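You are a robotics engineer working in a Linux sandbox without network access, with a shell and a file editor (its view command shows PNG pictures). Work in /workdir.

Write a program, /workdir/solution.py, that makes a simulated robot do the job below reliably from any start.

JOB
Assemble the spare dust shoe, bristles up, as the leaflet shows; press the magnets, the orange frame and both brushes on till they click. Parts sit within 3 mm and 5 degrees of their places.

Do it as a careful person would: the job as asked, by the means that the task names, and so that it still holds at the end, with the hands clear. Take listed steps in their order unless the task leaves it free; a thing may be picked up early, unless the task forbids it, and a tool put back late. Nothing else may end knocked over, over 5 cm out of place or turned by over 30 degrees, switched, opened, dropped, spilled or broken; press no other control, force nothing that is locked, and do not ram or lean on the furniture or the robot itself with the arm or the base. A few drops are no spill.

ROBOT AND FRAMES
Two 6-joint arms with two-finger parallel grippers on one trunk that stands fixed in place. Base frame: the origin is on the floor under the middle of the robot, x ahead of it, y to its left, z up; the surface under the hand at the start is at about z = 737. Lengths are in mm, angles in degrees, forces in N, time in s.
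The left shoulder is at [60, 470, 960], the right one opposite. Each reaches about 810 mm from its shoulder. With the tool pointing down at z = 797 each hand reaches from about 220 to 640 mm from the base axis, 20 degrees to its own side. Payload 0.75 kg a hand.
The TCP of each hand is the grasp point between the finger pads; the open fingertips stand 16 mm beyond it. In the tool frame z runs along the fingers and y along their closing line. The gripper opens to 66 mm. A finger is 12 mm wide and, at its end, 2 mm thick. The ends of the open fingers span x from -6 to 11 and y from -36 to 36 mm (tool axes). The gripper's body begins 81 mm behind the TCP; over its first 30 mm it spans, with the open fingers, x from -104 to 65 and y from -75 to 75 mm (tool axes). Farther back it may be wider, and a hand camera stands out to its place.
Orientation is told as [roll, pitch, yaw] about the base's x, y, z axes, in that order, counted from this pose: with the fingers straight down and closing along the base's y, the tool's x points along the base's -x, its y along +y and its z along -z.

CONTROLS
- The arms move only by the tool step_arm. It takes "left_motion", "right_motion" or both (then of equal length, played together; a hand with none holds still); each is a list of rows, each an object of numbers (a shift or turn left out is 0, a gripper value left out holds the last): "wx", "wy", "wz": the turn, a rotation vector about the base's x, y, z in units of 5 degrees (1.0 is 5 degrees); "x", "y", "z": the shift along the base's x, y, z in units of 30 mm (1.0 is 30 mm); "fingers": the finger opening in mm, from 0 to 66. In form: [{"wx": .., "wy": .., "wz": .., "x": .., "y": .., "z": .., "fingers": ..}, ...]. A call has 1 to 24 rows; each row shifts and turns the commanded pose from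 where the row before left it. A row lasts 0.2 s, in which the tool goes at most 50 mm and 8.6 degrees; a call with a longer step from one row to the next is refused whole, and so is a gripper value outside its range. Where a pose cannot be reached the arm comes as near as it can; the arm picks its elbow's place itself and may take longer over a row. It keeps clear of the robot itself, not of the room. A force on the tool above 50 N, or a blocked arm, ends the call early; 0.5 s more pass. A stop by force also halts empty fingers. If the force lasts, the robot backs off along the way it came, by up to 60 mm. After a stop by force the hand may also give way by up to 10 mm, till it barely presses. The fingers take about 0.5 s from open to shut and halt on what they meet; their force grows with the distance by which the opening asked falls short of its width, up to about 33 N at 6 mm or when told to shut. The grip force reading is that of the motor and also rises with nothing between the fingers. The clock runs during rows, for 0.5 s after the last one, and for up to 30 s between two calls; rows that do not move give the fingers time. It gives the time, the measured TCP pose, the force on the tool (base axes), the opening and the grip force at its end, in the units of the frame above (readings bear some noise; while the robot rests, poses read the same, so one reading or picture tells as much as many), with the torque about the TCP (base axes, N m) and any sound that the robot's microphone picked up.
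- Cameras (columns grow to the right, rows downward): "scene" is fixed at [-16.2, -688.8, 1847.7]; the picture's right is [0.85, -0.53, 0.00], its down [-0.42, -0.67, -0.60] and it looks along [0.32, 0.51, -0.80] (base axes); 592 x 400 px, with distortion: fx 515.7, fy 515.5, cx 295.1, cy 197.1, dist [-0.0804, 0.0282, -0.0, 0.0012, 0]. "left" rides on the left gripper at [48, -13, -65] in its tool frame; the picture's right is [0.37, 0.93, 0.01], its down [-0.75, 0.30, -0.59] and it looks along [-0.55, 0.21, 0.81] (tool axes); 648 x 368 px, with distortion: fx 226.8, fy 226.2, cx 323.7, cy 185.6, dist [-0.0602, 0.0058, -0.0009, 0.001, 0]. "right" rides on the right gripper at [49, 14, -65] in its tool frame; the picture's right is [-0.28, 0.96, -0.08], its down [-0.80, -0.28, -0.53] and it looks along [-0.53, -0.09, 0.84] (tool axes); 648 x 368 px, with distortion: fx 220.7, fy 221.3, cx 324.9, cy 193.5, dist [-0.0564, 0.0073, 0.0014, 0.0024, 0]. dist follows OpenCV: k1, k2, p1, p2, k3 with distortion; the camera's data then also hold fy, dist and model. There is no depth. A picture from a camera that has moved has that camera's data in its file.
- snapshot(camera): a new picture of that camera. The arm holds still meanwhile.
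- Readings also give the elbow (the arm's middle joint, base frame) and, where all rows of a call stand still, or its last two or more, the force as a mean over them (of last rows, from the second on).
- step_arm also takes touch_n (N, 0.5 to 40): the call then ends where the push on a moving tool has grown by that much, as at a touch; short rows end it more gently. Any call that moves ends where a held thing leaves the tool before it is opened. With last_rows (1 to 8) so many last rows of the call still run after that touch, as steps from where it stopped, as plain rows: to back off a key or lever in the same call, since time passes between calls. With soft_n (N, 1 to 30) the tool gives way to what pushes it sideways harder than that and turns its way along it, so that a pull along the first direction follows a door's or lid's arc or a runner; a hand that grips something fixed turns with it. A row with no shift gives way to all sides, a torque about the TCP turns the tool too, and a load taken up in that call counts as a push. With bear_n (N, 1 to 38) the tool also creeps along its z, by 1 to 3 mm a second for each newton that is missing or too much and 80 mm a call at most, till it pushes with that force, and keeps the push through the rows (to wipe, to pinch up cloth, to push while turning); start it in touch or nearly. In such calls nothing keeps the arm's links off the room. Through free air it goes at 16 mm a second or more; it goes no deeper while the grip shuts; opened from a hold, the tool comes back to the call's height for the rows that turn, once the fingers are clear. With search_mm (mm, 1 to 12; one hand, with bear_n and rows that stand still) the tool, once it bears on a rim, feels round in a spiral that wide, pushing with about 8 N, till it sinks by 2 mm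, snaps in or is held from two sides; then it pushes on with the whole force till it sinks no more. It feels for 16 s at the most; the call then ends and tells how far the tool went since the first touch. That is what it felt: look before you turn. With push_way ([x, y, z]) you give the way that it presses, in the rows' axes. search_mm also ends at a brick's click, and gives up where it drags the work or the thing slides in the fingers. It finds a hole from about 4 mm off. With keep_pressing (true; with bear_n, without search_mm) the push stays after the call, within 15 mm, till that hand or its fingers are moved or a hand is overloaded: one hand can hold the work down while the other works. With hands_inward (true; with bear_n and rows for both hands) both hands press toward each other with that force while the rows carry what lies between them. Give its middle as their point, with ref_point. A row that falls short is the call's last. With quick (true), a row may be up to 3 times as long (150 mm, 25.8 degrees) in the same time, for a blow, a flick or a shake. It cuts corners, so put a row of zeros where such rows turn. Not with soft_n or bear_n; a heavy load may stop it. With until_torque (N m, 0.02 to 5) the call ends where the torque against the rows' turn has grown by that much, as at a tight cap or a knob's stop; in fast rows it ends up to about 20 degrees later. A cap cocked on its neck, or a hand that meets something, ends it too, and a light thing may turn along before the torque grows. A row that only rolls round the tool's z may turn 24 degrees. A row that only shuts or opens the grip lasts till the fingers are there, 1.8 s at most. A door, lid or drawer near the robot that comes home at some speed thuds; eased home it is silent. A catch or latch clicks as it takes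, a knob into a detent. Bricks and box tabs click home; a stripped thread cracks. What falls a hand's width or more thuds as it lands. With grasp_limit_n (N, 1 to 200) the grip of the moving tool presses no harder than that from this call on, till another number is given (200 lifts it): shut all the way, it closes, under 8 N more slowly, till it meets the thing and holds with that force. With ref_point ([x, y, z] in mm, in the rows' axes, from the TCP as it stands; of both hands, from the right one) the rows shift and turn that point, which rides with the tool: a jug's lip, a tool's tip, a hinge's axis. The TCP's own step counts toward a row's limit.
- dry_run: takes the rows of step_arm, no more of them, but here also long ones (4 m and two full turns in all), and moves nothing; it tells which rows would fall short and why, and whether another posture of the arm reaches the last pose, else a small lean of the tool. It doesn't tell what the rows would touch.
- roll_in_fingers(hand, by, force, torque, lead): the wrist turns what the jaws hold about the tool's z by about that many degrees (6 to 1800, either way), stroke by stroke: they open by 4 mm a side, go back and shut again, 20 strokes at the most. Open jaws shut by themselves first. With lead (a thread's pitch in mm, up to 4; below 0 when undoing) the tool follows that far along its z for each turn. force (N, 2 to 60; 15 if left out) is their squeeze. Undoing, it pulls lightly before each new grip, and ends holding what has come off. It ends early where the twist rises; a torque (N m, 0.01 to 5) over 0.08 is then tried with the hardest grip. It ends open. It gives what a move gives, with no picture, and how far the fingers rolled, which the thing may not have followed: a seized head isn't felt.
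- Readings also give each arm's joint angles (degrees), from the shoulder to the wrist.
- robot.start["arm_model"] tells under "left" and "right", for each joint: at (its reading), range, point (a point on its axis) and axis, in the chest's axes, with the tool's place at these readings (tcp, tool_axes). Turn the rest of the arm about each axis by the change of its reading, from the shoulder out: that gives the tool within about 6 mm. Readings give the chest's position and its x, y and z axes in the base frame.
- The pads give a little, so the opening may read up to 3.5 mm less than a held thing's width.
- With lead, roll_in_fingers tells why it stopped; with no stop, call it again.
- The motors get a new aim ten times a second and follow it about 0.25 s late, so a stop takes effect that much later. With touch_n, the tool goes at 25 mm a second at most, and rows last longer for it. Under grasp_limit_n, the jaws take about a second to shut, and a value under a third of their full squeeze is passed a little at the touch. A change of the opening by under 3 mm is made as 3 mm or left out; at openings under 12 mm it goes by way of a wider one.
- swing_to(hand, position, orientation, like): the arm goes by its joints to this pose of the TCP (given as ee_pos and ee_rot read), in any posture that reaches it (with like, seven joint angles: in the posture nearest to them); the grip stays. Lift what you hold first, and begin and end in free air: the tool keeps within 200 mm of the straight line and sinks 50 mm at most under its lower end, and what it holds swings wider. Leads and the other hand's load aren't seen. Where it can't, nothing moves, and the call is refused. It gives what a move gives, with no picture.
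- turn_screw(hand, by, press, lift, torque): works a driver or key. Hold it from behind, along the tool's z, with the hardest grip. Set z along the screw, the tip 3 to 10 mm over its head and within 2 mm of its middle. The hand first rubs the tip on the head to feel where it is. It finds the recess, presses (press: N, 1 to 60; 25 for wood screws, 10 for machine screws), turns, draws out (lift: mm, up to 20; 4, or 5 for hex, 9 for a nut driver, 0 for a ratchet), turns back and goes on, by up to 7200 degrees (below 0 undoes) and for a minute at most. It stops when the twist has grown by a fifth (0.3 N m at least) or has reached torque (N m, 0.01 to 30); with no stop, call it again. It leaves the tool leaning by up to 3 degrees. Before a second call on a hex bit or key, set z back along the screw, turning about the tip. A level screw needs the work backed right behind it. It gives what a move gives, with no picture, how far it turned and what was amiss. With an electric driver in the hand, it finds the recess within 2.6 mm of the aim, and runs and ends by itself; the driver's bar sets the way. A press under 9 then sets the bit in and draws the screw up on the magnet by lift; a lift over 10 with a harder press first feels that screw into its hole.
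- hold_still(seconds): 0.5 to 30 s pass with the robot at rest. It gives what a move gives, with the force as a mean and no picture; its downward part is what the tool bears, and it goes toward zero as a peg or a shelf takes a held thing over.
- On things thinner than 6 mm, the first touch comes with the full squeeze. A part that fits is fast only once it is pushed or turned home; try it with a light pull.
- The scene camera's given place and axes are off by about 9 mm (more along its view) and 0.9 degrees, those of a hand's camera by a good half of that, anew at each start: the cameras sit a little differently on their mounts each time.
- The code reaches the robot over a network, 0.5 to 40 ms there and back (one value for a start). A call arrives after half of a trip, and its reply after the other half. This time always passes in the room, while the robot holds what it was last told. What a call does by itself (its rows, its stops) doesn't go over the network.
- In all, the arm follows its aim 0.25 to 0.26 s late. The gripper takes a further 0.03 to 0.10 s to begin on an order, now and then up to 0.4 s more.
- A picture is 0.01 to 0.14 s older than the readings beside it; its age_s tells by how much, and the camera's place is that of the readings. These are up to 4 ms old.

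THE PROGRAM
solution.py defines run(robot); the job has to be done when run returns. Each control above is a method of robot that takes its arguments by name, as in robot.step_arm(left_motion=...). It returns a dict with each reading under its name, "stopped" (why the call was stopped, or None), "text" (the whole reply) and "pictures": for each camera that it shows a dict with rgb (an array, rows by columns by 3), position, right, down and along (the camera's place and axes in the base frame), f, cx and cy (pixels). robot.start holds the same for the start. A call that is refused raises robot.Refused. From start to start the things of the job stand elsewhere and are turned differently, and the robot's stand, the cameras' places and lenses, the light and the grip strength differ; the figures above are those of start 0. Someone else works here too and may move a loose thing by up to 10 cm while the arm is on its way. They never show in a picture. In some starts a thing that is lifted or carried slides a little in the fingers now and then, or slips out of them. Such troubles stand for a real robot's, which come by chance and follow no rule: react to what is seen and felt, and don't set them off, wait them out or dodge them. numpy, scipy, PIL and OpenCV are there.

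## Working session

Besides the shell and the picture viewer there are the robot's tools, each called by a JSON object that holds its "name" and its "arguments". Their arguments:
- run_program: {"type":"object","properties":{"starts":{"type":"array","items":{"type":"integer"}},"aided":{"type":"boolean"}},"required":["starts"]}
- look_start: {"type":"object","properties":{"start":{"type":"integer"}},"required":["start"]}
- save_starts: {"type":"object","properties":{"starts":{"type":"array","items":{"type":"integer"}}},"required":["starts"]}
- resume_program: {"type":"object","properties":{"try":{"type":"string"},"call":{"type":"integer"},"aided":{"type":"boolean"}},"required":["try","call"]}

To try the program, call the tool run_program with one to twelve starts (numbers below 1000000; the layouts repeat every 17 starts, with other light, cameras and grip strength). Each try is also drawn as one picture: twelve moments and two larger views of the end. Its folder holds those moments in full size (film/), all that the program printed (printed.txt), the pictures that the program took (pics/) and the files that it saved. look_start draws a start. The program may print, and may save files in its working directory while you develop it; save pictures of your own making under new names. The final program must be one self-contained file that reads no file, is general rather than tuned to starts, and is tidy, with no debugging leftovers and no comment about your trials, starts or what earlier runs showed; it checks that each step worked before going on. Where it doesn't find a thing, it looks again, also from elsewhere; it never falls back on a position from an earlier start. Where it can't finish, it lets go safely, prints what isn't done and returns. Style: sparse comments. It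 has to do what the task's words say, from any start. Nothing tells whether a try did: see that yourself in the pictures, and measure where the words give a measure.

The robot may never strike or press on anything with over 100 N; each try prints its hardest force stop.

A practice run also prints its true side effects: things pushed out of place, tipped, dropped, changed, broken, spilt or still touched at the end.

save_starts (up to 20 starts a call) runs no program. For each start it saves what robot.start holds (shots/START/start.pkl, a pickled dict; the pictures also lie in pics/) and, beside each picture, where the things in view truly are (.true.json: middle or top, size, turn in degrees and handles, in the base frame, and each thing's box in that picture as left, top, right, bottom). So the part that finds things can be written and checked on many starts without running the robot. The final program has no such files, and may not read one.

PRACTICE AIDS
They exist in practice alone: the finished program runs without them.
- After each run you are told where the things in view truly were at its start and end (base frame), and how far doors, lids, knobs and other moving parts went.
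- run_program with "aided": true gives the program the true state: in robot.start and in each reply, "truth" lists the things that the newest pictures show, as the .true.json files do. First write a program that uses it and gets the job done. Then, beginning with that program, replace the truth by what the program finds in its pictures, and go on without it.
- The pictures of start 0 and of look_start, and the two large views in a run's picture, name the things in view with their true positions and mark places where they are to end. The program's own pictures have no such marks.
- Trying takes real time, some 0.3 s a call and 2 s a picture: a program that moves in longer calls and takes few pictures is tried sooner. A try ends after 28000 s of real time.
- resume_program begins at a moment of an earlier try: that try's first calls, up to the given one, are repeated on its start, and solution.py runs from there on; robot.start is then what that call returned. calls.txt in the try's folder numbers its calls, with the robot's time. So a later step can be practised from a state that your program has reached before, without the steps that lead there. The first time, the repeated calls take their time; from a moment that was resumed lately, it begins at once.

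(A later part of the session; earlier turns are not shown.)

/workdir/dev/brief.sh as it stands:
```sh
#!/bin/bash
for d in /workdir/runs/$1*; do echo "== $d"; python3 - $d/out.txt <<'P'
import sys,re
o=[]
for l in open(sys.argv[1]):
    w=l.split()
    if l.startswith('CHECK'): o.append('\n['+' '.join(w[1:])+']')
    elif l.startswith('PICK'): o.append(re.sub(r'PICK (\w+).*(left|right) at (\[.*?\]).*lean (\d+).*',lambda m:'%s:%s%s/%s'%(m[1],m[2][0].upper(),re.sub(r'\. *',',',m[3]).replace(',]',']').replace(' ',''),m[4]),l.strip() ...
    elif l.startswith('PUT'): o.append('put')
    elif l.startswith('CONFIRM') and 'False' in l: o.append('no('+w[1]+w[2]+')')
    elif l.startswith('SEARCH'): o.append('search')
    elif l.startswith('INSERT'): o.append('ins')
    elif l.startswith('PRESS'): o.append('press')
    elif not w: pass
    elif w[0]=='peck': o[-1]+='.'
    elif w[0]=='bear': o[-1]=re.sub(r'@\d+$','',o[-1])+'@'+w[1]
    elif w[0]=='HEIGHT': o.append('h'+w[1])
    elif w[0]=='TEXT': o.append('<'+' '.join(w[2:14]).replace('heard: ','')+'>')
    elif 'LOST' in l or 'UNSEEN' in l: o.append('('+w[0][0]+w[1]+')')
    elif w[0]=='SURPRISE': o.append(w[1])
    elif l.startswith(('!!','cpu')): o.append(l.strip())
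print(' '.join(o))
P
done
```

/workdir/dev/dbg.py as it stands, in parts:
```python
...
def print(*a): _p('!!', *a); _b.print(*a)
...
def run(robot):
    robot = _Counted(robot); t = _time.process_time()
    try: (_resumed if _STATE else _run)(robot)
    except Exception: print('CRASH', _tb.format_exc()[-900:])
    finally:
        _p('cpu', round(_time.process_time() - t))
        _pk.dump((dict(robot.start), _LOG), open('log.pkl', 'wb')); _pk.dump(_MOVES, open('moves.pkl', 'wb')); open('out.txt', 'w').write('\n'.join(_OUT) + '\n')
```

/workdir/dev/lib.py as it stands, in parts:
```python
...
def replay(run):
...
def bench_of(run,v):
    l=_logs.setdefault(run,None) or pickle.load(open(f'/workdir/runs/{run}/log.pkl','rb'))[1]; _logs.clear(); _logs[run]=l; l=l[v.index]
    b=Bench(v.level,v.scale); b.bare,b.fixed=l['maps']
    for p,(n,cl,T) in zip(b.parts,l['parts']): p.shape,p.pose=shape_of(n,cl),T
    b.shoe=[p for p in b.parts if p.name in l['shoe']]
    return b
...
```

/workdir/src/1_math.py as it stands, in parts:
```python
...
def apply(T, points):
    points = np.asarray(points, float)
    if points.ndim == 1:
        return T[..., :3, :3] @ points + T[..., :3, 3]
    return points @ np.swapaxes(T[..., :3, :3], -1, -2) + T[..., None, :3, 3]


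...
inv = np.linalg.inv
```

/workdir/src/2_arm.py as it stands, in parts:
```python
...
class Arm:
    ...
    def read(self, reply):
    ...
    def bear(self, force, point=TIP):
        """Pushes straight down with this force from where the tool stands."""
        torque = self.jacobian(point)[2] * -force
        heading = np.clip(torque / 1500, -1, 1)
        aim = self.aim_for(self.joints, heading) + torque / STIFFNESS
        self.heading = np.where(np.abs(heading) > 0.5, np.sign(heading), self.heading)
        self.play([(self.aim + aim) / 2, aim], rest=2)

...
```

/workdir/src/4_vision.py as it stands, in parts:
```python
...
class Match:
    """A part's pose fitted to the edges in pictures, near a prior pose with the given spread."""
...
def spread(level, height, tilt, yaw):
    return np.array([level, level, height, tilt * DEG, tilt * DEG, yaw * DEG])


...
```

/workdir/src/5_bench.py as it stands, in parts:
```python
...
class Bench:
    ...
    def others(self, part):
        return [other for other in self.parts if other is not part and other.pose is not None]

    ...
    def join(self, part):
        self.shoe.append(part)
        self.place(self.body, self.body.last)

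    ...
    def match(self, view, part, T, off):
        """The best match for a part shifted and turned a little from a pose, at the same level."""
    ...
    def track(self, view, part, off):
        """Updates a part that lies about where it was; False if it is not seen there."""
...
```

```bash
cd /workdir && dev/brief.sh 026 | cut -c1-700
```

```text
== /workdir/runs/026_start0

[first magnet 80 level 736.6 scale 0.983] frame:R[359,-132]/12 put body:R[484,-40]/12 put first:R[681,-234]/27 put first:R[471,-81]/34 put first:R[441,-48]/0 ins. <snap>@8 
[second magnet 185] narrow:R[472,-238]/0 put second:R[518,-187]/9 put second:R[468,-201]/34 put second:R[438,-222]/0 ins. <snap>@8 
[collar 268] collar:L[279,141]/0 (h#56) put collar:R[303,162]/36 (h#60) ins.@8 press@8 h-0.1 
[grille 330] grille:R[318,-288]/0 ins.@8 press@8 h0.0 
[frame 369] frame:R[363,87]/12 ins.@8 press@17 <snap>@24 h-0.2 
[wide brush 411] wide:L[368,265]/0 put wide:R[366,48]/0 ins.........@8 press@17 <snap>@24 h-17.0 
[narrow brush 505] narrow:R[444,-36]/0 ins..@8 press (t#97) (t#97)@24 <snap>@30 h-14.2 !! The dust shoe is assembled. cpu 72
== /workdir/runs/026_start1

[first magnet 76 level 733.8 scale 0.971] collar:L[363,232]/0 put body:L[452,79]/0 put first:R[395,-58]/34 put first:L[423,78]/0 ins. <snap>@8 
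[second magnet 164] second:R[443,-78]/9 put second:L[444,-60]/44 put second:L[423,69]/0 ins. <snap>@8 
[collar 229] collar:L[381,378]/0 ins.@8 press@8 h0.6 
[grille 273] grille:R[422,-124]/12 (t#54) !! Trying again: the grille is not where it was. 
[recover 279] no(#61grille) grille:R[433,-175]/12 put grille:L[405,27]/0 ins.@8 press@8 h0.7 
[frame 362] frame:L[326,55]/0 ins.@8 press (t#78)@24 <snap>@30 h0.5 
[wide brush 402] wide:R[325,-128]/0 put wide:L[402,-6]/0 ins.@8 press@24 <snap>@30 h-13.4 
[narrow brush 472] narrow:L[498,343]/0 ins.@8 press@17 <snap>@24 h-15.4 !! The dust shoe is assembled. cpu 70
== /workdir/runs/026_start10

[first magnet 78 level 734.6 scale 0.925] first:R[389,-98]/0 put first:L[345,-93]/34 put first:L[411,348]/0 (t#29) !! Trying again: the first magnet is not where it was. 
[recover 126] first:L[414,348]/0 (t#39) !! Trying again: the first magnet is not where it was. 
[recover 161] no(#47first) first:L[326,397]/0 ins..... <snap>@8 
[second magnet 221] second:R[339,-229]/0 put second:R[360,-87]/0 put second:L[345,-114]/44 !! Trying again: the second magnet is not where it was. 
[recover 268] second:L[345,-113]/44 !! Trying again: the second magnet is not where it was. 
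[recover 299] second:L[345,-113]/44 (t#79) !! Trying again: the second magnet is not where it was. 
[recover 330] second:L[345,-114]/44 !! Trying again: the fingers missed the second magnet. 
[recover 367] second:L[344,-119]/34 put second:L[417,333]/0 ins.. <snap>@8 <pop> press <snap> h1.0 
[collar 449] collar:L[239,240]/24 (h#107) ins.@8 press@8 h0.9 
[grille 489] grille:R[258,-148]/12 ins.@8 press@8 h0.6 
[frame 536] frame:R[241,-8]/24 put frame:L[366,-45]/0 ins.@8 press@17 <snap>@24 h1.2 
[wide brush 603] wide:R[421,-161]/0 put wide:L[360,-63]/0 ins.@8 press@8 <snap>@17 h-14.4 
[narrow brush 672] narrow:L[353,265]/0 ins.@8 press (t#145) (t#146)@17 <snap>@24 h-14.9 !! The dust shoe is assembled. cpu 91
== /workdir/runs/026_start11

[first magnet 76 level 730.7 scale 0.976] wide:L[524,324]/0 put body:L[546,59]/12 put first:R[420,-48]/0 put first:L[438,-72]/34 put first:L[417,363]/0 ins... <snap>@8 
[second magnet 181] second:R[439,-112]/0 put second:L[444,-48]/44 put second:L[513,147]/0 ins.... <snap>@8 
[collar 248] collar:L[367,325]/0 ins.@8 press@8 h-0.0 
[grille 288] grille:R[375,-184]/0 put grille:L[372,-54]/12 ins...@8 press@8 h0.3 
[frame 347] frame:L[393,75]/0 ins.@8 press@8 <snap>@17 h0.3 
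[wide brush 389] wide:L[402,444]/0 ins.@8 press <snap> h-11.3 
[narrow brush 434] narrow:R[566,-112]/24 put narrow:L[414,57]/0 ins..............@8 press <snap>@8 h-13.1 !! The dust shoe is assembled. cpu 67
== /workdir/runs/026_start16

[first magnet 75 level 736.6 scale 0.924] collar:L[395,303]/0 put body:L[517,18]/36 put <stopped in row 13 (left hand): the held thing left the tool;> !! Trying again: the left hand lost its hold. 
[recover 114] no(#35narrow) body:L[493,132]/0 put first:R[465,-215]/39 put first:L[351,72]/0 ins......... <snap>@8 
[second magnet 241] wide:R[502,-146]/24 put second:R[604,-150]/27 put second:R[453,-75]/44 put second:L[357,45]/0 ins..... <snap>@8 
[collar 339] collar:L[405,110]/0 ins..@8 press@8 h1.0 
[grille 381] grille:R[405,-208]/12 put grille:L[366,51]/0 ins.@8 press@8 h0.9 
[frame 443] frame:L[369,-77]/12 <stopped in row 4 (left hand): the held thing left the tool;> !! Trying again: the left hand lost its hold. 
[recover 460] frame:L[368,-79]/12 ins <stopped in row 24 (left hand): the held thing left the tool;> !! Trying again: the left hand lost its hold. 
[recover 501] frame:L[450,247]/0 #105 !! Trying again: something stands on the free table. 
[recover 529] frame:L[422,220]/0 put frame:L[498,381]/0 ins...@8 press@17 <snap>@24 h1.0 
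[wide brush 618] wide:L[459,33]/0 ins.@8 press@40 h-16.4 press@40 h-20.4 press@40 h-1.3 !! Trying again: the wide brush is not home. 
[recover 723] wide:L[479,190]/0 (t#143) (t#144) !! Trying again: the fingers missed the wide brush. 
[recover 766] wide:L[486,194]/24 (h#155) ins (h#156).@8 press@40 h-17.6 press (t#161) (t#161) (t#161)@40 h-43.2 press h-inf !! Trying again: the wide brush is not home. 
[recover 896] no(#170wide) wide:L[474,228]/0 (t#171) #171 !! Trying again: something stands on the free table. 
[recover 924] no(#178wide) wide:L[474,228]/0 (t#179) #179 !! Trying again: something stands on the free table. 
[recover 952] wide:L[475,228]/0 (t#187) #187 !! Trying again: something stands on the free table. 
[recover 980] narrow:L[347,162]/0 #195 !! Trying again: something stands on the free table. 
[recover 1008] no(#202wide) no(#209wide) search search search search search search search search !! Trying again: the wide brush is not to be found. 
[recover 1080] no(#224wide) no(#231wide) search search search search search search search search !! Trying again: the wide brush is not to be found. 
[recover 1153] no(#246wide) no(#253wide) search search search search search search search search !! Trying again: the wide brush is not to be found. !! Stopped: the wide brush is not to be found. Not fitted: wide brush, narrow brush. cpu 165
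== /workdir/runs/026_start2

[first magnet 76 level 735.0 scale 0.993] body:L[573,-5]/36 put first:R[423,-209]/44 put first:L[429,36]/0 ins. <snap>@8 
[second magnet 147] second:L[346,14]/0 put second:L[417,114]/44 put second:L[516,225]/0 ins. <snap>@8 
[collar 213] collar:L[469,124]/0 ins (t#47).@8 press@8 h0.8 
[grille 254] grille:R[398,-275]/36 put grille:L[414,117]/0 ins.@8 press@8 h1.1 
[frame 313] frame:L[424,-9]/12 ins. <snap>@8 
[wide brush 340] wide:L[595,210]/12 ins...@8 press@40 h-12.6 press (t#71) (t#71)@40 h-9.7 press@40 h-16.2 !! Trying again: the wide brush is not home. 
[recover 448] wide:L[425,226]/12 (t#83) put wide:L[540,240]/0 ins.........@8 press@17 <snap>@24 h-13.7 
[narrow brush 568] narrow:R[554,-201]/0 put narrow:L[402,6]/0 ins................ (t#107) (t#107) (t#107).... !! Trying again: the narrow brush does not go in. put 
[recover 688] narrow:L[521,167]/0 ins.@8 press@8 <snap>@17 h-13.5 !! The dust shoe is assembled. cpu 74
== /workdir/runs/026_start3

[first magnet 76 level 738.8 scale 0.974] collar:L[482,390]/0 put body:L[557,82]/12 put first:L[352,-4]/0 put first:L[423,444]/44 put first:L[414,462]/0 ins. <snap>@8 
[second magnet 184] narrow:R[537,-89]/0 put second:R[621,-100]/34 (t#45) !! Trying again: the second magnet is not where it was. 
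[recover 217] no(#52second) second:R[553,-63]/18 put second:L[375,-120]/44 put second:L[477,156]/0 ins. <snap>@8 
[collar 313] collar:L[576,387]/0 ins.@8 press@8 h0.3 
[grille 357] grille:R[446,-110]/24 put grille:L[489,33]/12 ins.@8 press@8 h0.6 
[frame 424] frame:L[407,100]/0 ins.@8 press@8 <snap>@17 h0.8 
[wide brush 466] wide:L[541,256]/0 ins.@8 press <snap> h-12.3 
[narrow brush 513] narrow:R[420,-39]/0 put narrow:L[402,6]/0 ins. <snap>@8 !! The dust shoe is assembled. cpu 74
== /workdir/runs/026_start5

[first magnet 76 level 739.0 scale 0.926] body:L[571,62]/12 put first:R[351,-132]/44 put first:L[381,3]/0 ins....... <snap>@8 
[second magnet 158] second:R[488,-189]/44 put second:L[381,24]/0 ins... <snap>@8 
[collar 208] collar:L[564,344]/0 ins.@8 press@8 h-0.5 
[grille 252] grille:L[429,-14]/12 ins.................... !! Trying again: the grille does not go in. put 
[recover 333] grille:L[571,402]/0 ins.@8 press@8 h-0.4 
[frame 397] frame:L[421,124]/0 ins..@8 press <snap> h0.3 
[wide brush 442] wide:R[536,-86]/12 (h#80) put wide:L[405,9]/0 ins.@8 press@8 <snap>@17 h-15.0 
[narrow brush 515] narrow:L[409,326]/0 ins..@8 press (t#94)@17 <snap>@24 h-16.2 !! The dust shoe is assembled. cpu 62
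```

```bash
cd /workdir && cat dev/tr.py dev/see.py; awk '/CHECKPOINT wide/,/CHECKPOINT recover/' runs/026_start16/out.txt | cut -c1-150; echo; awk '/CHECKPOINT wide/,/CHECKPOINT recover/' runs/026_start2/out.txt | cut -c1-150
```

```text
# tr.py run from to : true places relative to body
import pickle,sys,numpy as np
st,log=pickle.load(open(f'/workdir/runs/{sys.argv[1]}/log.pkl','rb'))
last=None
for i in range(int(sys.argv[2]),min(len(log),int(sys.argv[3]))):
    t=log[i]['truth'] or []
    b=[x for x in t if 'body' in x['name']]
    if not b: continue
    b=b[0]; a=np.radians(b['yaw']); R=np.array([[np.cos(a),np.sin(a)],[-np.sin(a),np.cos(a)]])
    s='%s %s '%(b['centre'],b['yaw'])+' | '.join('%s %s z%s t%s'%(x['name'].split()[-2][:4],(R@(np.array(x['centre'])-b['centre'])[:2]).round().astype(int).tolist(),(np.array(x['foot_top_z'])-b['foot_top_z'][0]).astype(int).tolist(),x['tilt']) for x in t if x is not b and np.linalg.norm(np.array(x['centre'])-b['centre'])<80)
    if s!=last: print(i,s)
    last=s
# see.py run cols scale crop  [run/]idx[:part] ...
from lib import *
run=sys.argv[1]; R={}; cols,sc,crop=int(sys.argv[2]),float(sys.argv[3]),int(sys.argv[4]); ims=[]
for a in sys.argv[5:]:
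    if '/' in a: r,a=a.split('/'); run=r if '_' in r else run[:9]+r
    if run not in R: R={run:replay(run)}
    i,*n=a.split(':'); v=R[run][int(i)]; ps=[p for k in n for m,p in v.parts.items() if m.startswith(k.lstrip('-').replace('_',' '))]
    class N:
        middle=np.zeros(3)
        def outline(s,e): return (np.zeros((0,3)),)*3
    if n and n[0][0]=='-': ps=[Part('x',N(),1,shift(*ps[0].place))] if ps else []
    if n and n[0][0]=='@': ps=[Part('x',N(),1,shift(*map(float,n[0][1:].split(',')),v.level+6))]
    im=np.ascontiguousarray(overlay(v,ps,list(v.parts.values()),sc,crop if ps else None)[::-1,::-1]); cv2.putText(im,run[9:]+'/'+i,(4,16),0,.55,(255,255,0),2); ims.append(im)
mont(ims,cols)
CHECKPOINT wide brush 618 
PICK wide brush left at [459.  33.] grip [-42.  11.   1.] lean 0 call 618
   track #124 wide brush  [-2.2  -0.71 -1.46] share 0.92 n 98 
   track #125 wide brush  [ 0.54  0.29 -0.89] share 0.90 n 70 
   settle x4 [-1.04 -0.44 -0.68  0.11  0.02 -0.13]
   held #126 [ 0.03  0.09 -3.29  0.11  4.29  1.26]
   width 9.2 closed 8.6 lifted 8.6
INSERT wide brush call 633
   held #127 [-0.11  0.08 -0.    0.53  0.18  0.17]
   track #127 frame  [-2.15  2.42  0.43] share 0.75 n 64 
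   held #128 [ 0.05 -0.09 -0.05 -0.   -0.02 -0.04]
   track #128 frame  [ 0.04 -0.06  0.26] share 0.97 n 39 
   settle x3 [ 0.31 -0.45 -0.85 -0.16  0.    0.37]
   peck [ 1.26 -1.65 -3.13  0.06 -0.5   0.08] F 9
   bear 8 [ 12.46  -9.97 -13.77  -3.1   -5.81   0.23] F 20 open 8.6
PRESS wide brush -7 call 650
   track #129 frame  [ 2.86 -0.11  1.55] share 0.91 n 39 
   track #130 frame  [ 0.69 -0.22 -0.34] share 0.76 n 44 
   settle x3 [-0.07  0.06  0.26  0.06 -0.01 -0.05]
   bear 8 [  1.53  -0.02 -19.87   0.48   0.18   0.22] F 14 open 61.9
   bear 17 [  1.54  -0.12 -20.24   0.9    0.48   0.39] F 23 open 61.6
   bear 24 [  1.43  -0.33 -20.49   1.16   0.63   0.47] F 30 open 61.2
   bear 30 [  1.2   -0.25 -20.71   1.44   0.72   0.58] F 34 open 60.8
   bear 35 [  1.11   0.02 -21.27   1.92   1.18   0.67] F 38 open 60.5
   bear 40 [  1.01   0.3  -21.44   2.35   1.55   0.75] F 43 open 60.5
   HEIGHT -16.4
PRESS wide brush -14 call 675
   track #131 frame  [-0.53  0.23  0.5 ] share 0.78 n 21 
   track #132 frame  [ 0.35 -0.49 -0.36] share 0.81 n 42 
   settle x2 [-0.43 -0.61 -0.38 -0.05  0.01  0.03]
   bear 8 [  3.12  -1.04 -25.06   0.02  -0.64   0.16] F 14 open 54.7
   bear 17 [  3.21  -1.12 -25.14   0.18  -0.6    0.25] F 22 open 54.7
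   bear 24 [  3.43  -1.19 -25.2    0.23  -0.51   0.39] F 30 open 54.7
   bear 30 [  3.54  -1.25 -25.39   0.61  -0.38   0.55] F 36 open 54.7
   bear 35 [  3.67  -1.4  -25.37   0.74  -0.35   0.83] F 40 open 54.7
   bear 40 [  3.67  -1.5  -25.38   0.84  -0.35   0.95] F 45 open 54.7
   HEIGHT -20.4
PRESS wide brush 0 call 701
   track #133 frame  [-0.46  0.37  0.48] share 0.95 n 35 
   track #134 frame  [ 0.42 -0.3  -0.37] share 0.91 n 52 
   settle x3 [ 0.4  -0.62 -0.77 -0.18 -0.22  0.08]
   bear 8 [ 1.11 -1.17 -4.06 -0.33 -0.28  0.05] F 13 open 65.9
   bear 17 [ 1.02 -1.08 -4.57 -0.31  0.1   0.24] F 21 open 65.5
   bear 24 [ 0.96 -0.68 -5.03 -0.4   0.76  0.65] F 27 open 65.5
   bear 30 [ 0.96 -0.48 -5.56 -0.82  1.25  1.31] F 33 open 65.5
   bear 35 [ 1.03 -0.11 -5.83 -0.95  1.83  1.76] F 39 open 65.5
   bear 40 [ 1.    0.24 -6.3  -1.21  2.09  2.36] F 43 open 65.9
   HEIGHT -1.3
!! Trying again: the wide brush is not home.
CHECKPOINT recover 723 

CHECKPOINT wide brush 340 
PICK wide brush left at [595. 210.] grip [-24.  40.   3.] lean 12 call 340
   track #64 wide brush  [ 0.15  0.67 -0.17] share 0.81 n 109 
   track #65 wide brush  [ 0.17 -0.4  -0.45] share 0.81 n 88 
   settle x2 [-0.54 -1.14 -0.22  0.09  0.1  -0.29]
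   held #66 [ 0.27  0.18 -0.24  0.3   0.87 -2.75]
   width 9.9 closed 9.5 lifted 9.5
INSERT wide brush call 354
   held #67 [ 1.75  0.17 -3.55  0.49 -2.01 -1.43]
   track #67 frame  [0.09 0.51 0.03] share 0.88 n 84 
   held #68 [-0.2   0.15  0.02  0.21  0.27  0.16]
   track #68 frame  [ 0.14 -0.25 -0.14] share 0.77 n 60 
   settle x3 [ 0.27  0.64  1.08 -0.08 -0.11 -0.1 ]
   peck [ 2.35 -1.72 -1.22 -0.43 -0.38  0.11] F 13
   peck [ 0.7  -0.83 -1.85 -0.37 -0.27 -0.  ] F 13
   peck [-1.7  -0.69 -3.9  -0.45 -0.15 -0.32] F 8
   bear 8 [-0.51 -2.22 -7.78 -1.12 -0.02 -0.76] F 10 open 9.8
PRESS wide brush -7 call 372
   track #69 frame  [-0.18 -1.22 -0.53] share 0.90 n 19 
   track #70 frame  [0.49 0.03 0.05] share 0.90 n 64 
   settle x2 [ 0.12 -0.5   0.82 -0.01  0.17  0.  ]
   bear 8 [ -0.34   0.81 -17.4    0.24   0.08   0.38] F 10 open 63.2
   bear 17 [ -0.18   1.09 -17.52   0.32  -0.04   0.36] F 23 open 63.2
   bear 24 [ -0.19   1.19 -17.54   0.33  -0.04   0.36] F 28 open 63.2
   bear 30 [ -0.05   1.11 -17.59   0.3   -0.09   0.44] F 36 open 63.2
   bear 35 [ -0.07   1.25 -17.45   0.3   -0.1    0.47] F 40 open 63.2
   bear 40 [ -0.01   1.35 -17.65   0.27  -0.15   0.47] F 47 open 63.2
   HEIGHT -12.6
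PRESS wide brush -14 call 396
   track #71 frame  LOST share 0.79 n 11 
   track #71 body  LOST share 0.00 n 0 
   track #71 wide brush  [2.65 1.41 2.17] share 0.80 n 102 
   track #72 frame  [-1.44 -1.92 -2.2 ] share 0.79 n 56 
   settle x4 [-0.01 -1.28  0.43  0.23 -0.05  0.  ]
   bear 8 [  0.27   0.54 -13.85   0.08  -0.11  -0.  ] F 12 open 60.7
   bear 17 [  0.18   0.71 -13.87   0.07  -0.11   0.03] F 22 open 60.7
   bear 24 [  0.05   0.89 -14.05   0.05  -0.05   0.19] F 29 open 60.6
   bear 30 [  0.31   1.01 -14.3    0.04  -0.18   0.15] F 37 open 60.4
   bear 35 [  0.09   1.15 -14.35   0.06  -0.15   0.35] F 39 open 60.3
   bear 40 [ -0.18   1.71 -14.73   0.04  -0.05   0.57] F 44 open 60.0
   HEIGHT -9.7
PRESS wide brush 0 call 420
   track #73 frame  [-0.26  0.03  0.25] share 0.92 n 24 
   track #74 frame  [ 0.3  -0.21 -0.18] share 0.88 n 51 
   settle x4 [ 0.88  0.27  0.48 -0.02 -0.13 -0.17]
   bear 8 [  1.73   0.11 -18.61   0.    -0.36   0.29] F 10 open 64.9
   bear 17 [  1.82   0.11 -18.74  -0.01  -0.41   0.36] F 23 open 64.8
   bear 24 [  1.46   0.29 -19.57  -0.05  -0.43   0.39] F 32 open 64.2
   bear 30 [  1.84   0.17 -19.99  -0.17  -0.62   0.39] F 38 open 63.9
   bear 35 [  0.88   0.98 -21.07  -0.05  -0.46   0.4 ] F 40 open 62.6
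   bear 40 [  1.03   0.92 -21.19  -0.09  -0.51   0.41] F 47 open 62.6
   HEIGHT -16.2
!! Trying again: the wide brush is not home.
CHECKPOINT recover 448 
```

```bash
cd /workdir/dev && python3 tr.py 026_start16 126 200 | cut -c1-260; echo; python3 tr.py 026_start2 66 76 | cut -c1-260; rm -f /tmp/a.png; python3 see.py 026_start16 2 1.2 0 126:wide 127:wide:frame 128:wide:frame 129:wide:frame 2/68:wide:frame 69:wide:frame
```

```text
126 [443.0, 248.0, 744.0] 113.0 spin [-37, -1] z[4, 24] t0 | hose [44, 0] z[9, 29] t0 | magn [6, 26] z[9, 23] t180 | brus [0, 0] z[15, 31] t0
127 [443.0, 248.0, 744.0] 113.0 spin [-37, -1] z[4, 24] t0 | hose [44, 0] z[9, 29] t0 | magn [6, 26] z[9, 23] t180 | magn [6, -27] z[9, 23] t0 | brus [0, 0] z[15, 31] t0
128 [443.0, 248.0, 744.0] 113.0 spin [-37, -1] z[4, 24] t0 | hose [44, 0] z[9, 29] t0 | magn [6, 26] z[9, 23] t180 | magn [6, -27] z[9, 23] t0 | brus [0, 0] z[15, 31] t0 | wide [-41, -3] z[37, 86] t3
129 [446.0, 248.0, 744.0] 115.0 spin [-37, -1] z[4, 24] t0 | hose [45, 0] z[9, 29] t0 | magn [6, 26] z[9, 23] t180 | magn [7, -26] z[9, 23] t0 | brus [0, 0] z[15, 31] t0 | wide [-51, -6] z[24, 66] t0
131 [446.0, 248.0, 744.0] 115.0 spin [-37, -1] z[4, 24] t0 | hose [45, 0] z[9, 29] t0 | magn [6, 26] z[9, 23] t180 | magn [7, -26] z[9, 23] t0 | brus [0, 0] z[15, 31] t0 | wide [-53, -2] z[24, 66] t0
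133 [446.0, 248.0, 744.0] 115.0 spin [-37, -1] z[4, 24] t0 | hose [45, -1] z[9, 29] t0 | magn [6, 26] z[9, 23] t180 | magn [6, -26] z[9, 23] t0 | brus [0, 0] z[15, 31] t0 | wide [-60, -1] z[24, 66] t0
135 [446.0, 248.0, 744.0] 115.0 spin [-37, -1] z[4, 24] t0 | hose [45, -1] z[9, 29] t0 | brus [0, 0] z[15, 31] t0
136 [446.0, 248.0, 744.0] 115.0 spin [-37, -1] z[4, 24] t0 | hose [45, -1] z[9, 29] t0 | magn [6, 26] z[9, 23] t180 | magn [6, -26] z[9, 23] t0 | brus [0, 0] z[15, 31] t0
137 [446.0, 248.0, 744.0] 115.0 spin [-37, -1] z[4, 24] t0 | hose [45, -1] z[9, 29] t0 | magn [6, -26] z[9, 23] t0 | brus [0, 0] z[15, 31] t0
139 [446.0, 248.0, 744.0] 115.0 spin [-37, -1] z[4, 24] t0 | hose [45, -1] z[9, 29] t0 | magn [6, 26] z[9, 23] t180 | magn [6, -26] z[9, 23] t0 | brus [0, 0] z[15, 31] t0
140 [446.0, 248.0, 744.0] 115.0 spin [-37, -1] z[4, 24] t0 | hose [45, -1] z[9, 29] t0 | magn [6, -26] z[9, 23] t0 | brus [0, 0] z[15, 31] t0
141 [446.0, 248.0, 744.0] 115.0 spin [-37, -1] z[4, 24] t0 | hose [45, -1] z[9, 29] t0 | magn [6, 26] z[9, 23] t180 | magn [6, -26] z[9, 23] t0 | brus [0, 0] z[15, 31] t0
143 [446.0, 248.0, 744.0] 115.0 spin [-37, -1] z[4, 24] t0 | hose [45, -1] z[9, 29] t0 | magn [6, -26] z[9, 23] t0 | brus [0, 0] z[15, 31] t0
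144 [446.0, 248.0, 744.0] 115.0 spin [-37, -1] z[4, 24] t0 | hose [45, -1] z[9, 29] t0 | magn [6, 26] z[9, 23] t180 | magn [6, -26] z[9, 23] t0 | brus [0, 0] z[15, 31] t0
145 [447.0, 256.0, 744.0] 116.0 spin [-37, 0] z[4, 24] t0 | hose [45, 0] z[9, 29] t0 | brus [0, 0] z[15, 31] t0
146 [447.0, 256.0, 744.0] 116.0 spin [-37, 0] z[4, 24] t0 | hose [45, 0] z[9, 29] t0 | magn [6, 26] z[9, 23] t180 | magn [7, -25] z[9, 23] t0 | brus [0, 0] z[15, 31] t0
155 [446.0, 256.0, 744.0] 116.0 spin [-37, 0] z[4, 24] t0 | hose [46, 0] z[9, 29] t0 | magn [6, 26] z[9, 23] t180 | brus [0, 0] z[15, 31] t0
156 [446.0, 256.0, 744.0] 116.0 spin [-37, 0] z[4, 24] t0 | hose [46, 0] z[9, 29] t0 | magn [6, -26] z[9, 23] t0 | brus [0, 0] z[15, 31] t0
158 [445.0, 256.0, 744.0] 116.0 spin [-37, -1] z[4, 24] t0 | hose [45, -1] z[9, 29] t0 | magn [6, -26] z[9, 23] t0 | brus [0, 0] z[15, 31] t0 | wide [-36, -3] z[24, 66] t0
160 [450.0, 259.0, 744.0] 121.0 spin [-37, -1] z[-11, 64] t90 | hose [46, 0] z[1, 41] t32 | magn [6, 26] z[9, 23] t180 | magn [7, -26] z[9, 23] t0 | brus [0, 0] z[15, 31] t0
162 [450.0, 259.0, 744.0] 122.0 spin [-36, 3] z[-11, 64] t90 | hose [45, 0] z[1, 41] t32 | magn [6, 25] z[9, 23] t180 | magn [6, -26] z[9, 23] t0 | brus [0, 0] z[15, 31] t0
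164 [450.0, 259.0, 744.0] 122.0 spin [-36, 3] z[-11, 64] t90 | hose [45, 0] z[1, 41] t32 | brus [0, 0] z[15, 31] t0
165 [450.0, 259.0, 744.0] 122.0 spin [-36, 3] z[-11, 64] t90 | hose [45, 0] z[1, 41] t32 | magn [6, 25] z[9, 23] t180 | magn [6, -26] z[9, 23] t0 | brus [0, 0] z[15, 31] t0
172 [450.0, 259.0, 744.0] 122.0 spin [-36, 3] z[-11, 64] t90 | hose [45, 0] z[1, 41] t32 | brus [0, 0] z[15, 31] t0
173 [450.0, 259.0, 744.0] 122.0 spin [-36, 3] z[-11, 64] t90 | hose [45, 0] z[1, 41] t32 | magn [6, 25] z[9, 23] t180 | magn [6, -26] z[9, 23] t0 | brus [0, 0] z[15, 31] t0
180 [450.0, 259.0, 744.0] 122.0 spin [-36, 3] z[-11, 64] t90 | hose [45, 0] z[1, 41] t32 | brus [0, 0] z[15, 31] t0
181 [450.0, 259.0, 744.0] 122.0 spin [-36, 3] z[-11, 64] t90 | hose [45, 0] z[1, 41] t32 | magn [6, 25] z[9, 23] t180 | magn [6, -26] z[9, 23] t0 | brus [0, 0] z[15, 31] t0
188 [450.0, 259.0, 744.0] 122.0 spin [-36, 3] z[-11, 64] t90 | hose [45, 0] z[1, 41] t32 | brus [0, 0] z[15, 31] t0
189 [450.0, 259.0, 744.0] 122.0 spin [-36, 3] z[-11, 64] t90 | hose [45, 0] z[1, 41] t32 | magn [6, 25] z[9, 23] t180 | magn [6, -26] z[9, 23] t0 | brus [0, 0] z[15, 31] t0
195 [450.0, 259.0, 744.0] 122.0 spin [-36, 3] z[-11, 64] t90 | hose [45, 0] z[1, 41] t32 | magn [6, 25] z[9, 23] t180 | brus [0, 0] z[15, 31] t0
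196 [450.0, 259.0, 744.0] 122.0 spin [-36, 3] z[-11, 64] t90 | hose [45, 0] z[1, 41] t32 | brus [0, 0] z[15, 31] t0
197 [450.0, 259.0, 744.0] 122.0 spin [-36, 3] z[-11, 64] t90 | hose [45, 0] z[1, 41] t32 | magn [6, 25] z[9, 23] t180 | magn [6, -26] z[9, 23] t0 | brus [0, 0] z[15, 31] t0

66 [426.0, 267.0, 744.0] 83.0 spin [-39, 0] z[4, 26] t0 | hose [48, 0] z[10, 31] t0 | magn [6, -27] z[10, 25] t0 | magn [7, 28] z[10, 25] t0 | brus [0, 1] z[16, 33] t0
68 [426.0, 267.0, 744.0] 83.0 spin [-39, 0] z[4, 26] t0 | hose [48, 0] z[10, 31] t0 | magn [6, -27] z[10, 25] t0 | magn [7, 28] z[10, 25] t0 | brus [0, 1] z[16, 33] t0 | wide [-42, 2] z[43, 93] t3
69 [426.0, 266.0, 744.0] 82.0 spin [-39, 0] z[4, 26] t0 | hose [48, 0] z[10, 31] t0 | magn [7, -27] z[10, 25] t0 | magn [6, 28] z[10, 25] t0 | brus [0, 0] z[16, 33] t0 | wide [-41, -1] z[24, 79] t4
71 [426.0, 266.0, 744.0] 82.0 spin [-39, 0] z[4, 26] t0 | hose [48, 0] z[10, 31] t0 | magn [6, -28] z[10, 25] t0 | magn [6, 28] z[10, 25] t0 | brus [0, 0] z[16, 33] t0 | wide [-41, -1] z[24, 79] t4
73 [426.0, 266.0, 744.0] 82.0 spin [-39, 0] z[4, 26] t0 | hose [48, 1] z[10, 31] t0 | magn [6, -27] z[10, 25] t0 | magn [6, 28] z[10, 25] t0 | brus [0, 0] z[16, 33] t0 | wide [-41, -1] z[24, 79] t4
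75 [426.0, 265.0, 744.0] 82.0 spin [-39, 0] z[4, 26] t0 | hose [48, 1] z[10, 31] t0 | magn [7, -28] z[10, 25] t0 | magn [7, 27] z[10, 25] t0 | brus [0, 0] z[16, 33] t0 | wide [-40, -2] z[24, 79] t4
```

View /tmp/a.png

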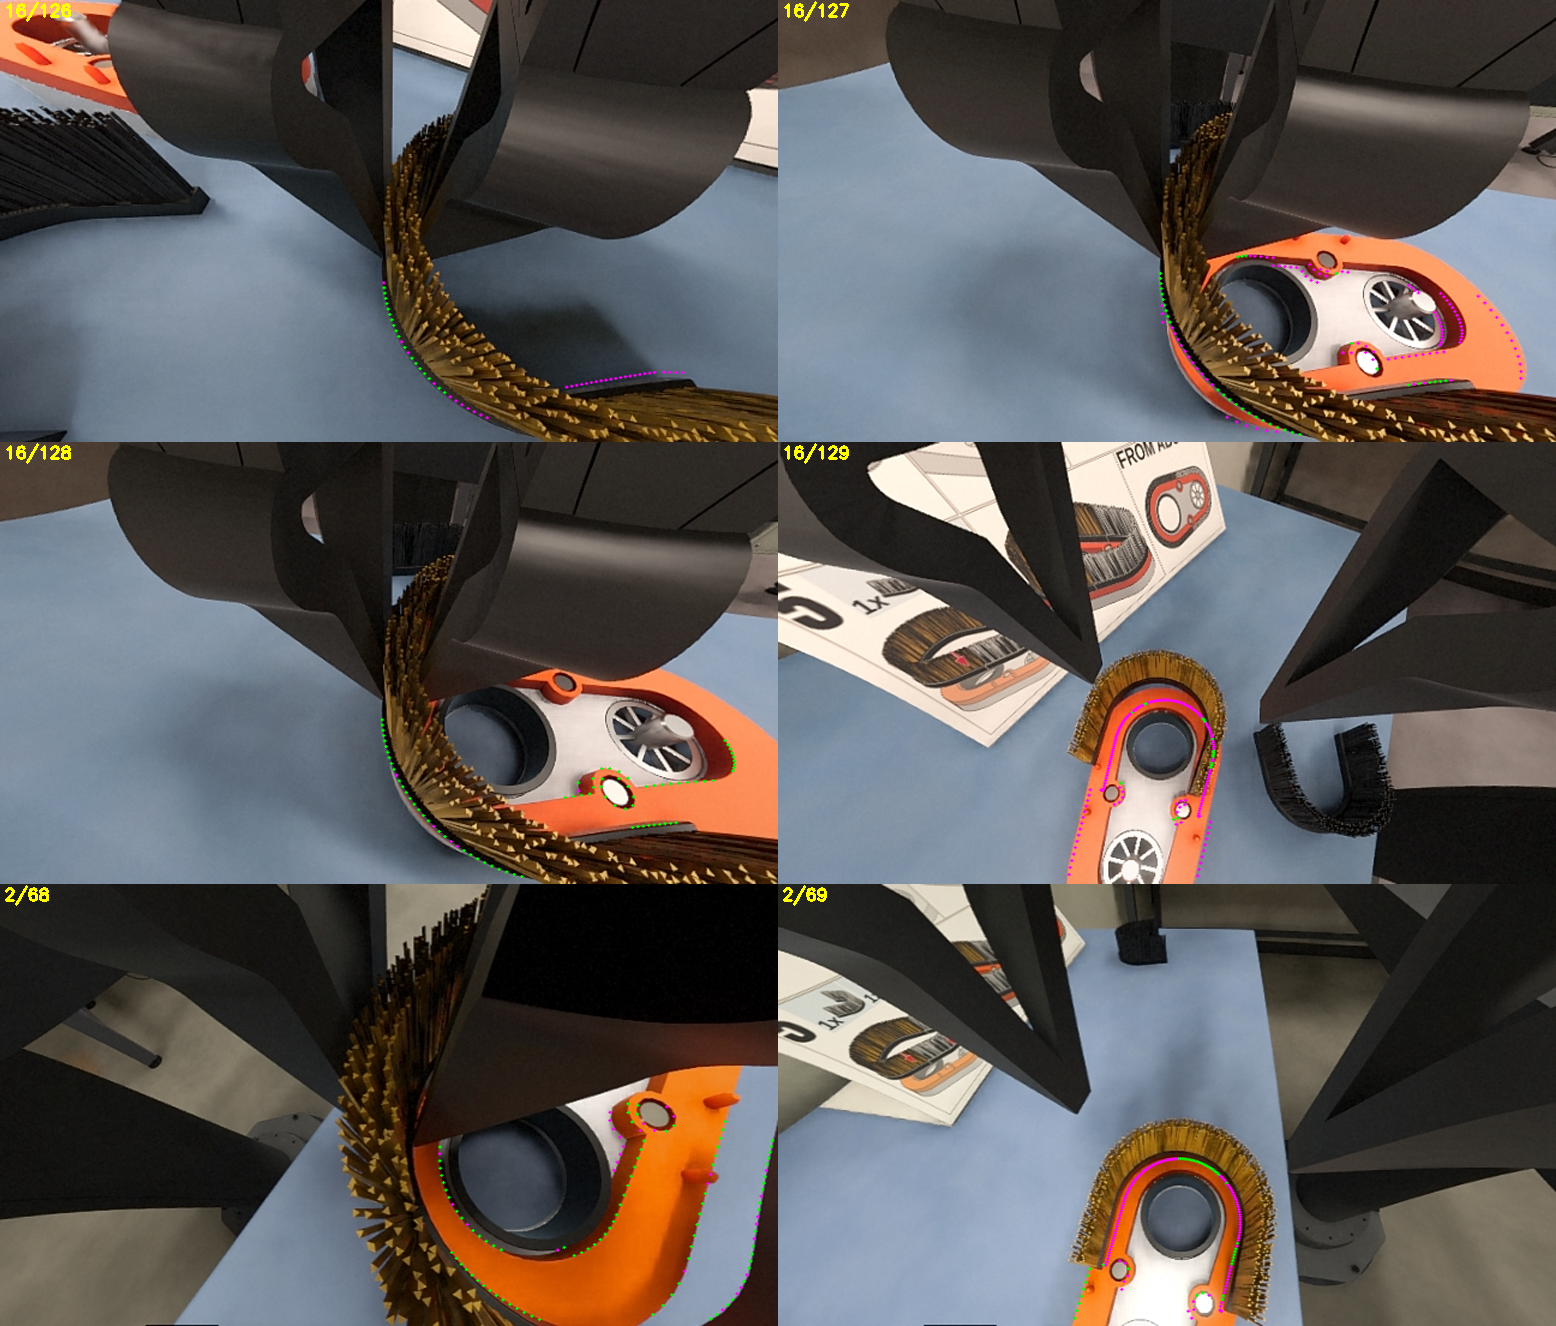

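```bash
cd /workdir/dev && cat > seat.py <<'E'
import sys,re; from lib import *
from multiprocessing import Pool
def one(run):
    out=[]; vs=replay(run); L=open(f'/workdir/runs/{run}/out.txt').read().split('\n')
    for i,l in enumerate(L):
        m=re.match(r'INSERT (\w+ brush)',l)
        if not m: continue
        name=m[1]; pick=[x for x in L[:i] if x.startswith('PICK')][-1]; j=i+1
        while j<len(L) and L[j].startswith('  '): j+=1
        pecks=[x for x in L[i:j] if 'peck' in x]; bear=[x for x in L[i:j] if 'bear' in x]
        s='%s %s %s n%d last %s bear %s'%(run[1:].replace('start',''),name[0],re.search(r'grip (.*) call',pick)[1],len(pecks),pecks and re.sub(' +',' ',pecks[-1][8:]),bear and re.sub(' +',' ',bear[-1][10:-9]))
        if j<len(L) and L[j].startswith('PRESS'):
            k=j
            while k<len(L) and not L[k].startswith(('CHECK','!!')): k+=1
            ok=not(k<len(L) and 'not home' in L[k]); s+=' OK' if ok else ' BAD'
            idx=int(re.search(r'#(\d+)',L[j+1])[1])
            for v in vs[idx:idx+2]:
                b=bench_of(run,v); part=[p for p in b.parts if p.name==name][0]
                f=b.track(v,b.frame,8)
                mm=max((Match([v],part,spread(3,2,3,4),b.others(part),radii=r) for r in((4,2.5,1.5),(10,7,4,2.5,1.5))),key=lambda m:m.share)
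                holes=np.array([[part.shape.end-12*part.shape.opens,y,0] for y in(42,-42)])*part.scale
                d=apply(inv(part.pose)@mm.pose,holes)-holes
                s+='\n      #%d %s share %.2f n %d %s'%(v.index,f,mm.share,mm.count,d.round(1).ravel())
        out.append(s)
    return '\n'.join(out)
runs=[r.split('/')[-1] for a in sys.argv[1:] for r in sorted(glob.glob(f'/workdir/runs/{a}*'))]
with Pool(4) as p: print('\n'.join(p.map(one,runs)))
E
nproc; python3 seat.py 025 026 2>&1 | cut -c1-200
```

```text
2
25_13 w [-45.  12.   1.] lean 0 n1 last [ 0.25 -0.84 -4.6 -0.03 -0.05 -0.19] F 4 bear [ 0.28 -0.78 -8.81 0.03 0.05 -0.12] F 10 OK
      #73 True share 1.00 n 134 [0.2 0.5 3.4 0.7 0.5 3.6]
      #74 True share 1.00 n 134 [0.1 0.3 2.4 0.5 0.3 2.3]
25_13 n [119. -19.   1.] lean 0 n1 last [ 1.3 0.03 -5.65 -0.25 -0.24 0.05] F 2 bear [ 1.82 -0.12 -9.72 -0.34 -0.57 0. ] F 12 OK
      #91 True share 0.89 n 86 [ 0.2 -0.3  7.4 -0.3 -0.3  5.4]
      #92 True share 0.86 n 80 [ 1.5  0.5  3.7 -1.1  0.5  4.3]
25_14 w [-23.  40.   1.] lean 0 n1 last [ 0.23 -0.85 -5.8 -0.13 0.02 -0.28] F 2 bear [ 0.6 -1. -9.73 -0.16 -0.07 -0.32] F 11 OK
      #105 True share 1.00 n 134 [0.5 0.7 2.4 0.2 0.7 4.2]
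      #106 True share 0.99 n 132 [0.4 0.2 3.1 0.3 0.2 2.4]
25_14 n [123. -10.   1.] lean 0 n1 last [ 0.51 0.87 -4.83 -0.15 0.07 -0.16] F 5 bear [ 0.95 1. -8.77 -0.3 -0.35 -0.16] F 14 OK
      #112 True share 0.97 n 106 [-0.3  0.2  3.7 -0.2  0.2  3.8]
      #113 True share 0.85 n 80 [-0.2  0.5  5.3  0.2  0.6  3.1]
25_15 w [-31.  31.   1.] lean 0 n2 last [ 0.33 -0.96 -3.89 -0.15 -0.11 -0.11] F 9 bear [ 0.54 -1.12 -6.99 -0.19 -0.16 -0.14] F 15 OK
      #118 True share 1.00 n 134 [-0.2  0.5  3.3  0.2  0.5  3.5]
      #119 True share 0.91 n 122 [0.2 1.4 1.5 0.2 1.5 4.8]
25_15 n [117.  -9.   1.] lean 0 n1 last [ 0.23 -0.03 -4.62 -0.27 0.02 0.02] F 3 bear [ 1.54 -0.55 -9.44 -0.37 -0.48 0.12] F 12 OK
      #129 True share 0.97 n 106 [-0.5 -0.4  2.3 -0.3 -0.4  2.1]
      #130 True share 0.89 n 84 [-0.2  0.2  1.6 -0.6  0.2  2.8]

25_7 w [-40. -23.   1.] lean 0 n1 last [ 0.91 0.41 -4.56 0.04 0.02 -0.05] F 3 bear [ 1.07 0.49 -10.03 0.2 -0.02 -0.04] F 10 OK
      #86 True share 0.90 n 93 [-0.1 -0.4  2.8  0.2 -0.3  3.7]
      #87 True share 0.72 n 76 [-0.9 -0.2  1.7 -0.4 -0.2  2.9]
25_7 n [124.   0.   1.] lean 0 n1 last [-0.38 0.19 -6. -0.06 0.03 -0.13] F 2 bear [ 0.12 0.25 -11.24 -0.01 -0.03 -0.19] F 12
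25_8 w [-45. -12.   1.] lean 0 n2 last [ 0.58 -0.21 -3.49 -0.02 -0.02 0.29] F 6 bear [ -0. 0.38 -10.49 0.03 -0.14 0.3 ] F 12 OK
      #96 True share 0.99 n 133 [ 0.6 -0.   3.6  0.5 -0.   3. ]
      #97 True share 1.00 n 134 [ 0.5 -0.1  3.6  0.7 -0.1  2.7]
25_8 n [105. -32.   1.] lean 0 n1 last [-0.97 0.04 -5. -0.04 -0.27 0.14] F 4 bear [-1.4 0.46 -9.55 0.13 -0.22 0.28] F 10
25_9 w [-39. -23.   1.] lean 0 n1 last [-0.26 0.09 -4.54 -0.11 0.17 0.03] F 3 bear [ -2.35 0.25 -10.7 -0. 0.78 0.01] F 9 OK
      #108 False share 1.00 n 120 [1.3 0.5 4.7 1.9 0.5 3.6]
      #109 True share 1.00 n 119 [-0.8  0.   3.3  0.3  0.   2.3]
25_9 n [121.   0.   1.] lean 0 n1 last [-0.6 -0.28 -5.23 -0.01 0.26 -0.2 ] F 4 bear [ 0.92 -0.55 -9.32 -0.08 -0.11 -0.07] F 10 OK
      #119 True share 0.92 n 85 [ 0.4 -0.1  7.8 -0.7 -0.1  6.5]
      #120 True share 0.72 n 88 [ 1.7  0.5  6.  -0.8  0.5  5.5]
26_0 w [-40. -23.   1.] lean 0 n9 last [ 0.7 -0.44 -5.36 0.02 -0.11 -0.14] F 3 bear [ 0.94 -0.35 -9.04 0.15 -0.09 -0.24] F 10 OK
      #89 True share 0.97 n 117 [-0.2 -0.4  2.5 -0.5 -0.4  2. ]
      #90 True share 0.96 n 110 [-0.1 -0.3  2.2 -0.4 -0.3  1.1]
26_0 n [119. -19.   1.] lean 0 n2 last [-0.14 -0.6 -4.39 -0.03 0.23 0.27] F 6 bear [-0.09 -0.56 -7.48 -0.08 0.27 0.27] F 12 OK
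      #96 True share 0.79 n 85 [-0.5 -0.5 11.   0.6 -0.1  2.4]
      #97 False share 0.68 n 84 [-0.3  0.9  2.2 -0.5  0.9  4.9]
26_1 w [-44.  12.   1.] lean 0 n1 last [ 1.01 -0.27 -5.65 0.04 -0.23 -0.18] F 3 bear [ 0.65 0.38 -9.27 0.2 -0.19 -0.28] F 12 OK
      #88 True share 1.00 n 134 [ 0.4 -0.   3.3  0.8 -0.   2.8]
      #89 True share 0.99 n 133 [0.6 0.3 1.6 0.4 0.3 3.1]
26_1 n [122.   0.   1.] lean 0 n1 last [ 0.11 -1.58 -5.43 0.06 -0.08 0.12] F 4 bear [ 0.57 -1.49 -10.77 0.03 -0.14 0.24] F 15 OK
      #95 True share 0.94 n 90 [ 0.3 -0.2  3.3 -0.3 -0.2  3.3]
      #96 True share 0.69 n 60 [1.5 0.5 1.5 0.3 0.5 4.2]
26_10 w [-22. -38.   1.] lean 0 n1 last [-0.42 0.22 -5.73 0.07 -0.03 -0.19] F 3 bear [ 0.65 -0.34 -9.27 -0.31 -0.42 -0.17] F 11 OK
      #138 True share 0.78 n 92 [ 0.9  0.   2.7 -0.1  0.1  3.3]
      #139 True share 0.93 n 108 [-0.1 -0.2  2.5  0.1  0.   8.3]
26_10 n [117.   0.   1.] lean 0 n1 last [-0.74 0.22 -5.57 -0.03 0.1 0.43] F 3 bear [-1.13 0.81 -9.91 0.07 0.17 0.43] F 10 OK
      #145 False share 0.86 n 101 [-0.5 -1.3  6.9 -0.9 -1.3  4.6]
      #146 False share 0.83 n 100 [-0.3 -1.3  7.6 -1.  -1.1  2.3]
26_11 w [-44.  12.   1.] lean 0 n1 last [ 0.73 -0.43 -5.74 -0.06 -0.09 0.07] F 2 bear [ 0.52 -0.64 -10.92 -0.15 -0.12 0.11] F 10 OK
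      #78 True share 1.00 n 127 [ 0.5  0.6  3.  -0.2  0.6  4.5]
      #79 True share 0.93 n 118 [ 0.5  1.3  1.3 -0.2  1.4  5.7]
26_11 n [118. -19.   1.] lean 0 n14 last [-1.87 1.06 -3.94 0.04 -0.17 0.03] F 7 bear [-1.59 1.04 -8.97 0.19 -0.23 0.03] F 10 OK
      #92 True share 0.83 n 106 [-0.9 -0.3  4.9 -0.7 -0.3  3. ]
      #93 True share 0.83 n 101 [-1.1 -1.5  6.7 -1.6 -1.4  1.2]
26_16 w [-42.  11.   1.] lean 0 n1 last [ 1.26 -1.65 -3.13 0.06 -0.5 0.08] F 9 bear [ 12.46 -9.97 -13.77 -3.1 -5.81 0.23] F 20 BAD
      #129 True share 0.62 n 49 [ -8.8  -7.8   9.4 -12.4  -7.3   0.8]
      #130 True share 0.37 n 52 [-7.5  1.2  5.4  1.7  2.3 14.3]
26_16 w [-38.  21.   3.] lean 24 n1 last [ 1.14 0.06 -4.43 0.08 -0.02 0.02] F 5 bear [ 3.25 4.48 -13.39 0.48 -1.86 2.45] F 8 BAD
      #158 True share 0.57 n 55 [ 0.4 -1.6  1.9  4.3 -1.5  3. ]
      #159 True share 0.68 n 91 [ 1.  -1.2  3.   5.5 -1.1  2. ]
26_2 w [-24.  40.   3.] lean 12 n3 last [-1.7 -0.69 -3.9 -0.45 -0.15 -0.32] F 8 bear [-0.51 -2.22 -7.78 -1.12 -0.02 -0.76] F 10 BAD
      #69 True share 0.87 n 117 [ 2.2 -1.   2.7  4.7 -0.9  4.3]
      #70 True share 0.85 n 28 [-2.7 -1.  -1.1  1.4 -0.8  1.7]
26_2 w [-45. -12.   1.] lean 0 n9 last [-1.08 -2.07 -6.16 0.2 -0.03 0.03] F 3 bear [ -1.09 -1.47 -10.25 0.18 -0.17 0.1 ] F 11 OK
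      #93 True share 0.95 n 127 [0.3 1.1 1.5 0.5 1.4 8.1]
      #94 True share 0.77 n 88 [ 2.9 -1.   0.9  0.8 -0.9 -0.3]
26_2 n [120. -19.   1.] lean 0 n20 last [ 1.22 1.5 -2.98 -0.12 -0.2 -0.1 ] F 9 bear []
26_2 n [120.  19.   1.] lean 0 n1 last [ 0.44 0.23 -5.62 0.09 -0.01 0.07] F 3 bear [ 0.2 0.39 -10.14 0.23 0.13 0.13] F 11 OK
      #122 True share 0.84 n 107 [-0.7 -0.9  4.8  0.3 -0.9  3.5]
      #123 True share 0.94 n 115 [-0.7 -0.4  2.8 -0.3 -0.4  3.4]
26_3 w [-46.   0.   1.] lean 0 n1 last [-0.51 -0.07 -4.72 -0.03 -0.01 -0.12] F 3 bear [ 0.18 -0.54 -10.51 -0.11 -0.41 -0.04] F 13 OK
      #92 True share 0.99 n 132 [0.1 0.  3.5 0.3 0.  3.3]
      #93 True share 0.83 n 111 [-0.3  0.3  0.9 -0.7  0.3  2.6]
26_3 n [104. -32.   1.] lean 0 n1 last [-1.06 0.42 -5.36 -0.14 -0.13 -0.15] F 4 bear [ -0.68 0.68 -10. -0.17 -0.19 -0.07] F 13
26_5 w [-22. -38.   1.] lean 0 n1 last [ 0.72 -0.39 -4.57 0.01 -0.07 0.05] F 7 bear [ 0.53 -0.23 -8.92 -0.33 -0.42 0.15] F 17 OK
      #87 True share 0.98 n 120 [-0.4  0.3  2.4 -0.5  0.3  3.8]
      #88 True share 0.91 n 105 [-0.   0.3  1.7 -0.1  0.3  2.4]
26_5 n [115.   9.   1.] lean 0 n2 last [-0.31 1.46 -4.86 -0.04 0.14 -0.06] F 2 bear [-0.26 1.66 -9.7 0.04 0.23 -0.11] F 12 OK
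      #94 False share 1.00 n 113 [-1.  -0.2  3.8 -0.2 -0.2  2.9]
      #95 True share 0.98 n 117 [-0.6 -0.3  2.1  0.1 -0.3  2.6]
```

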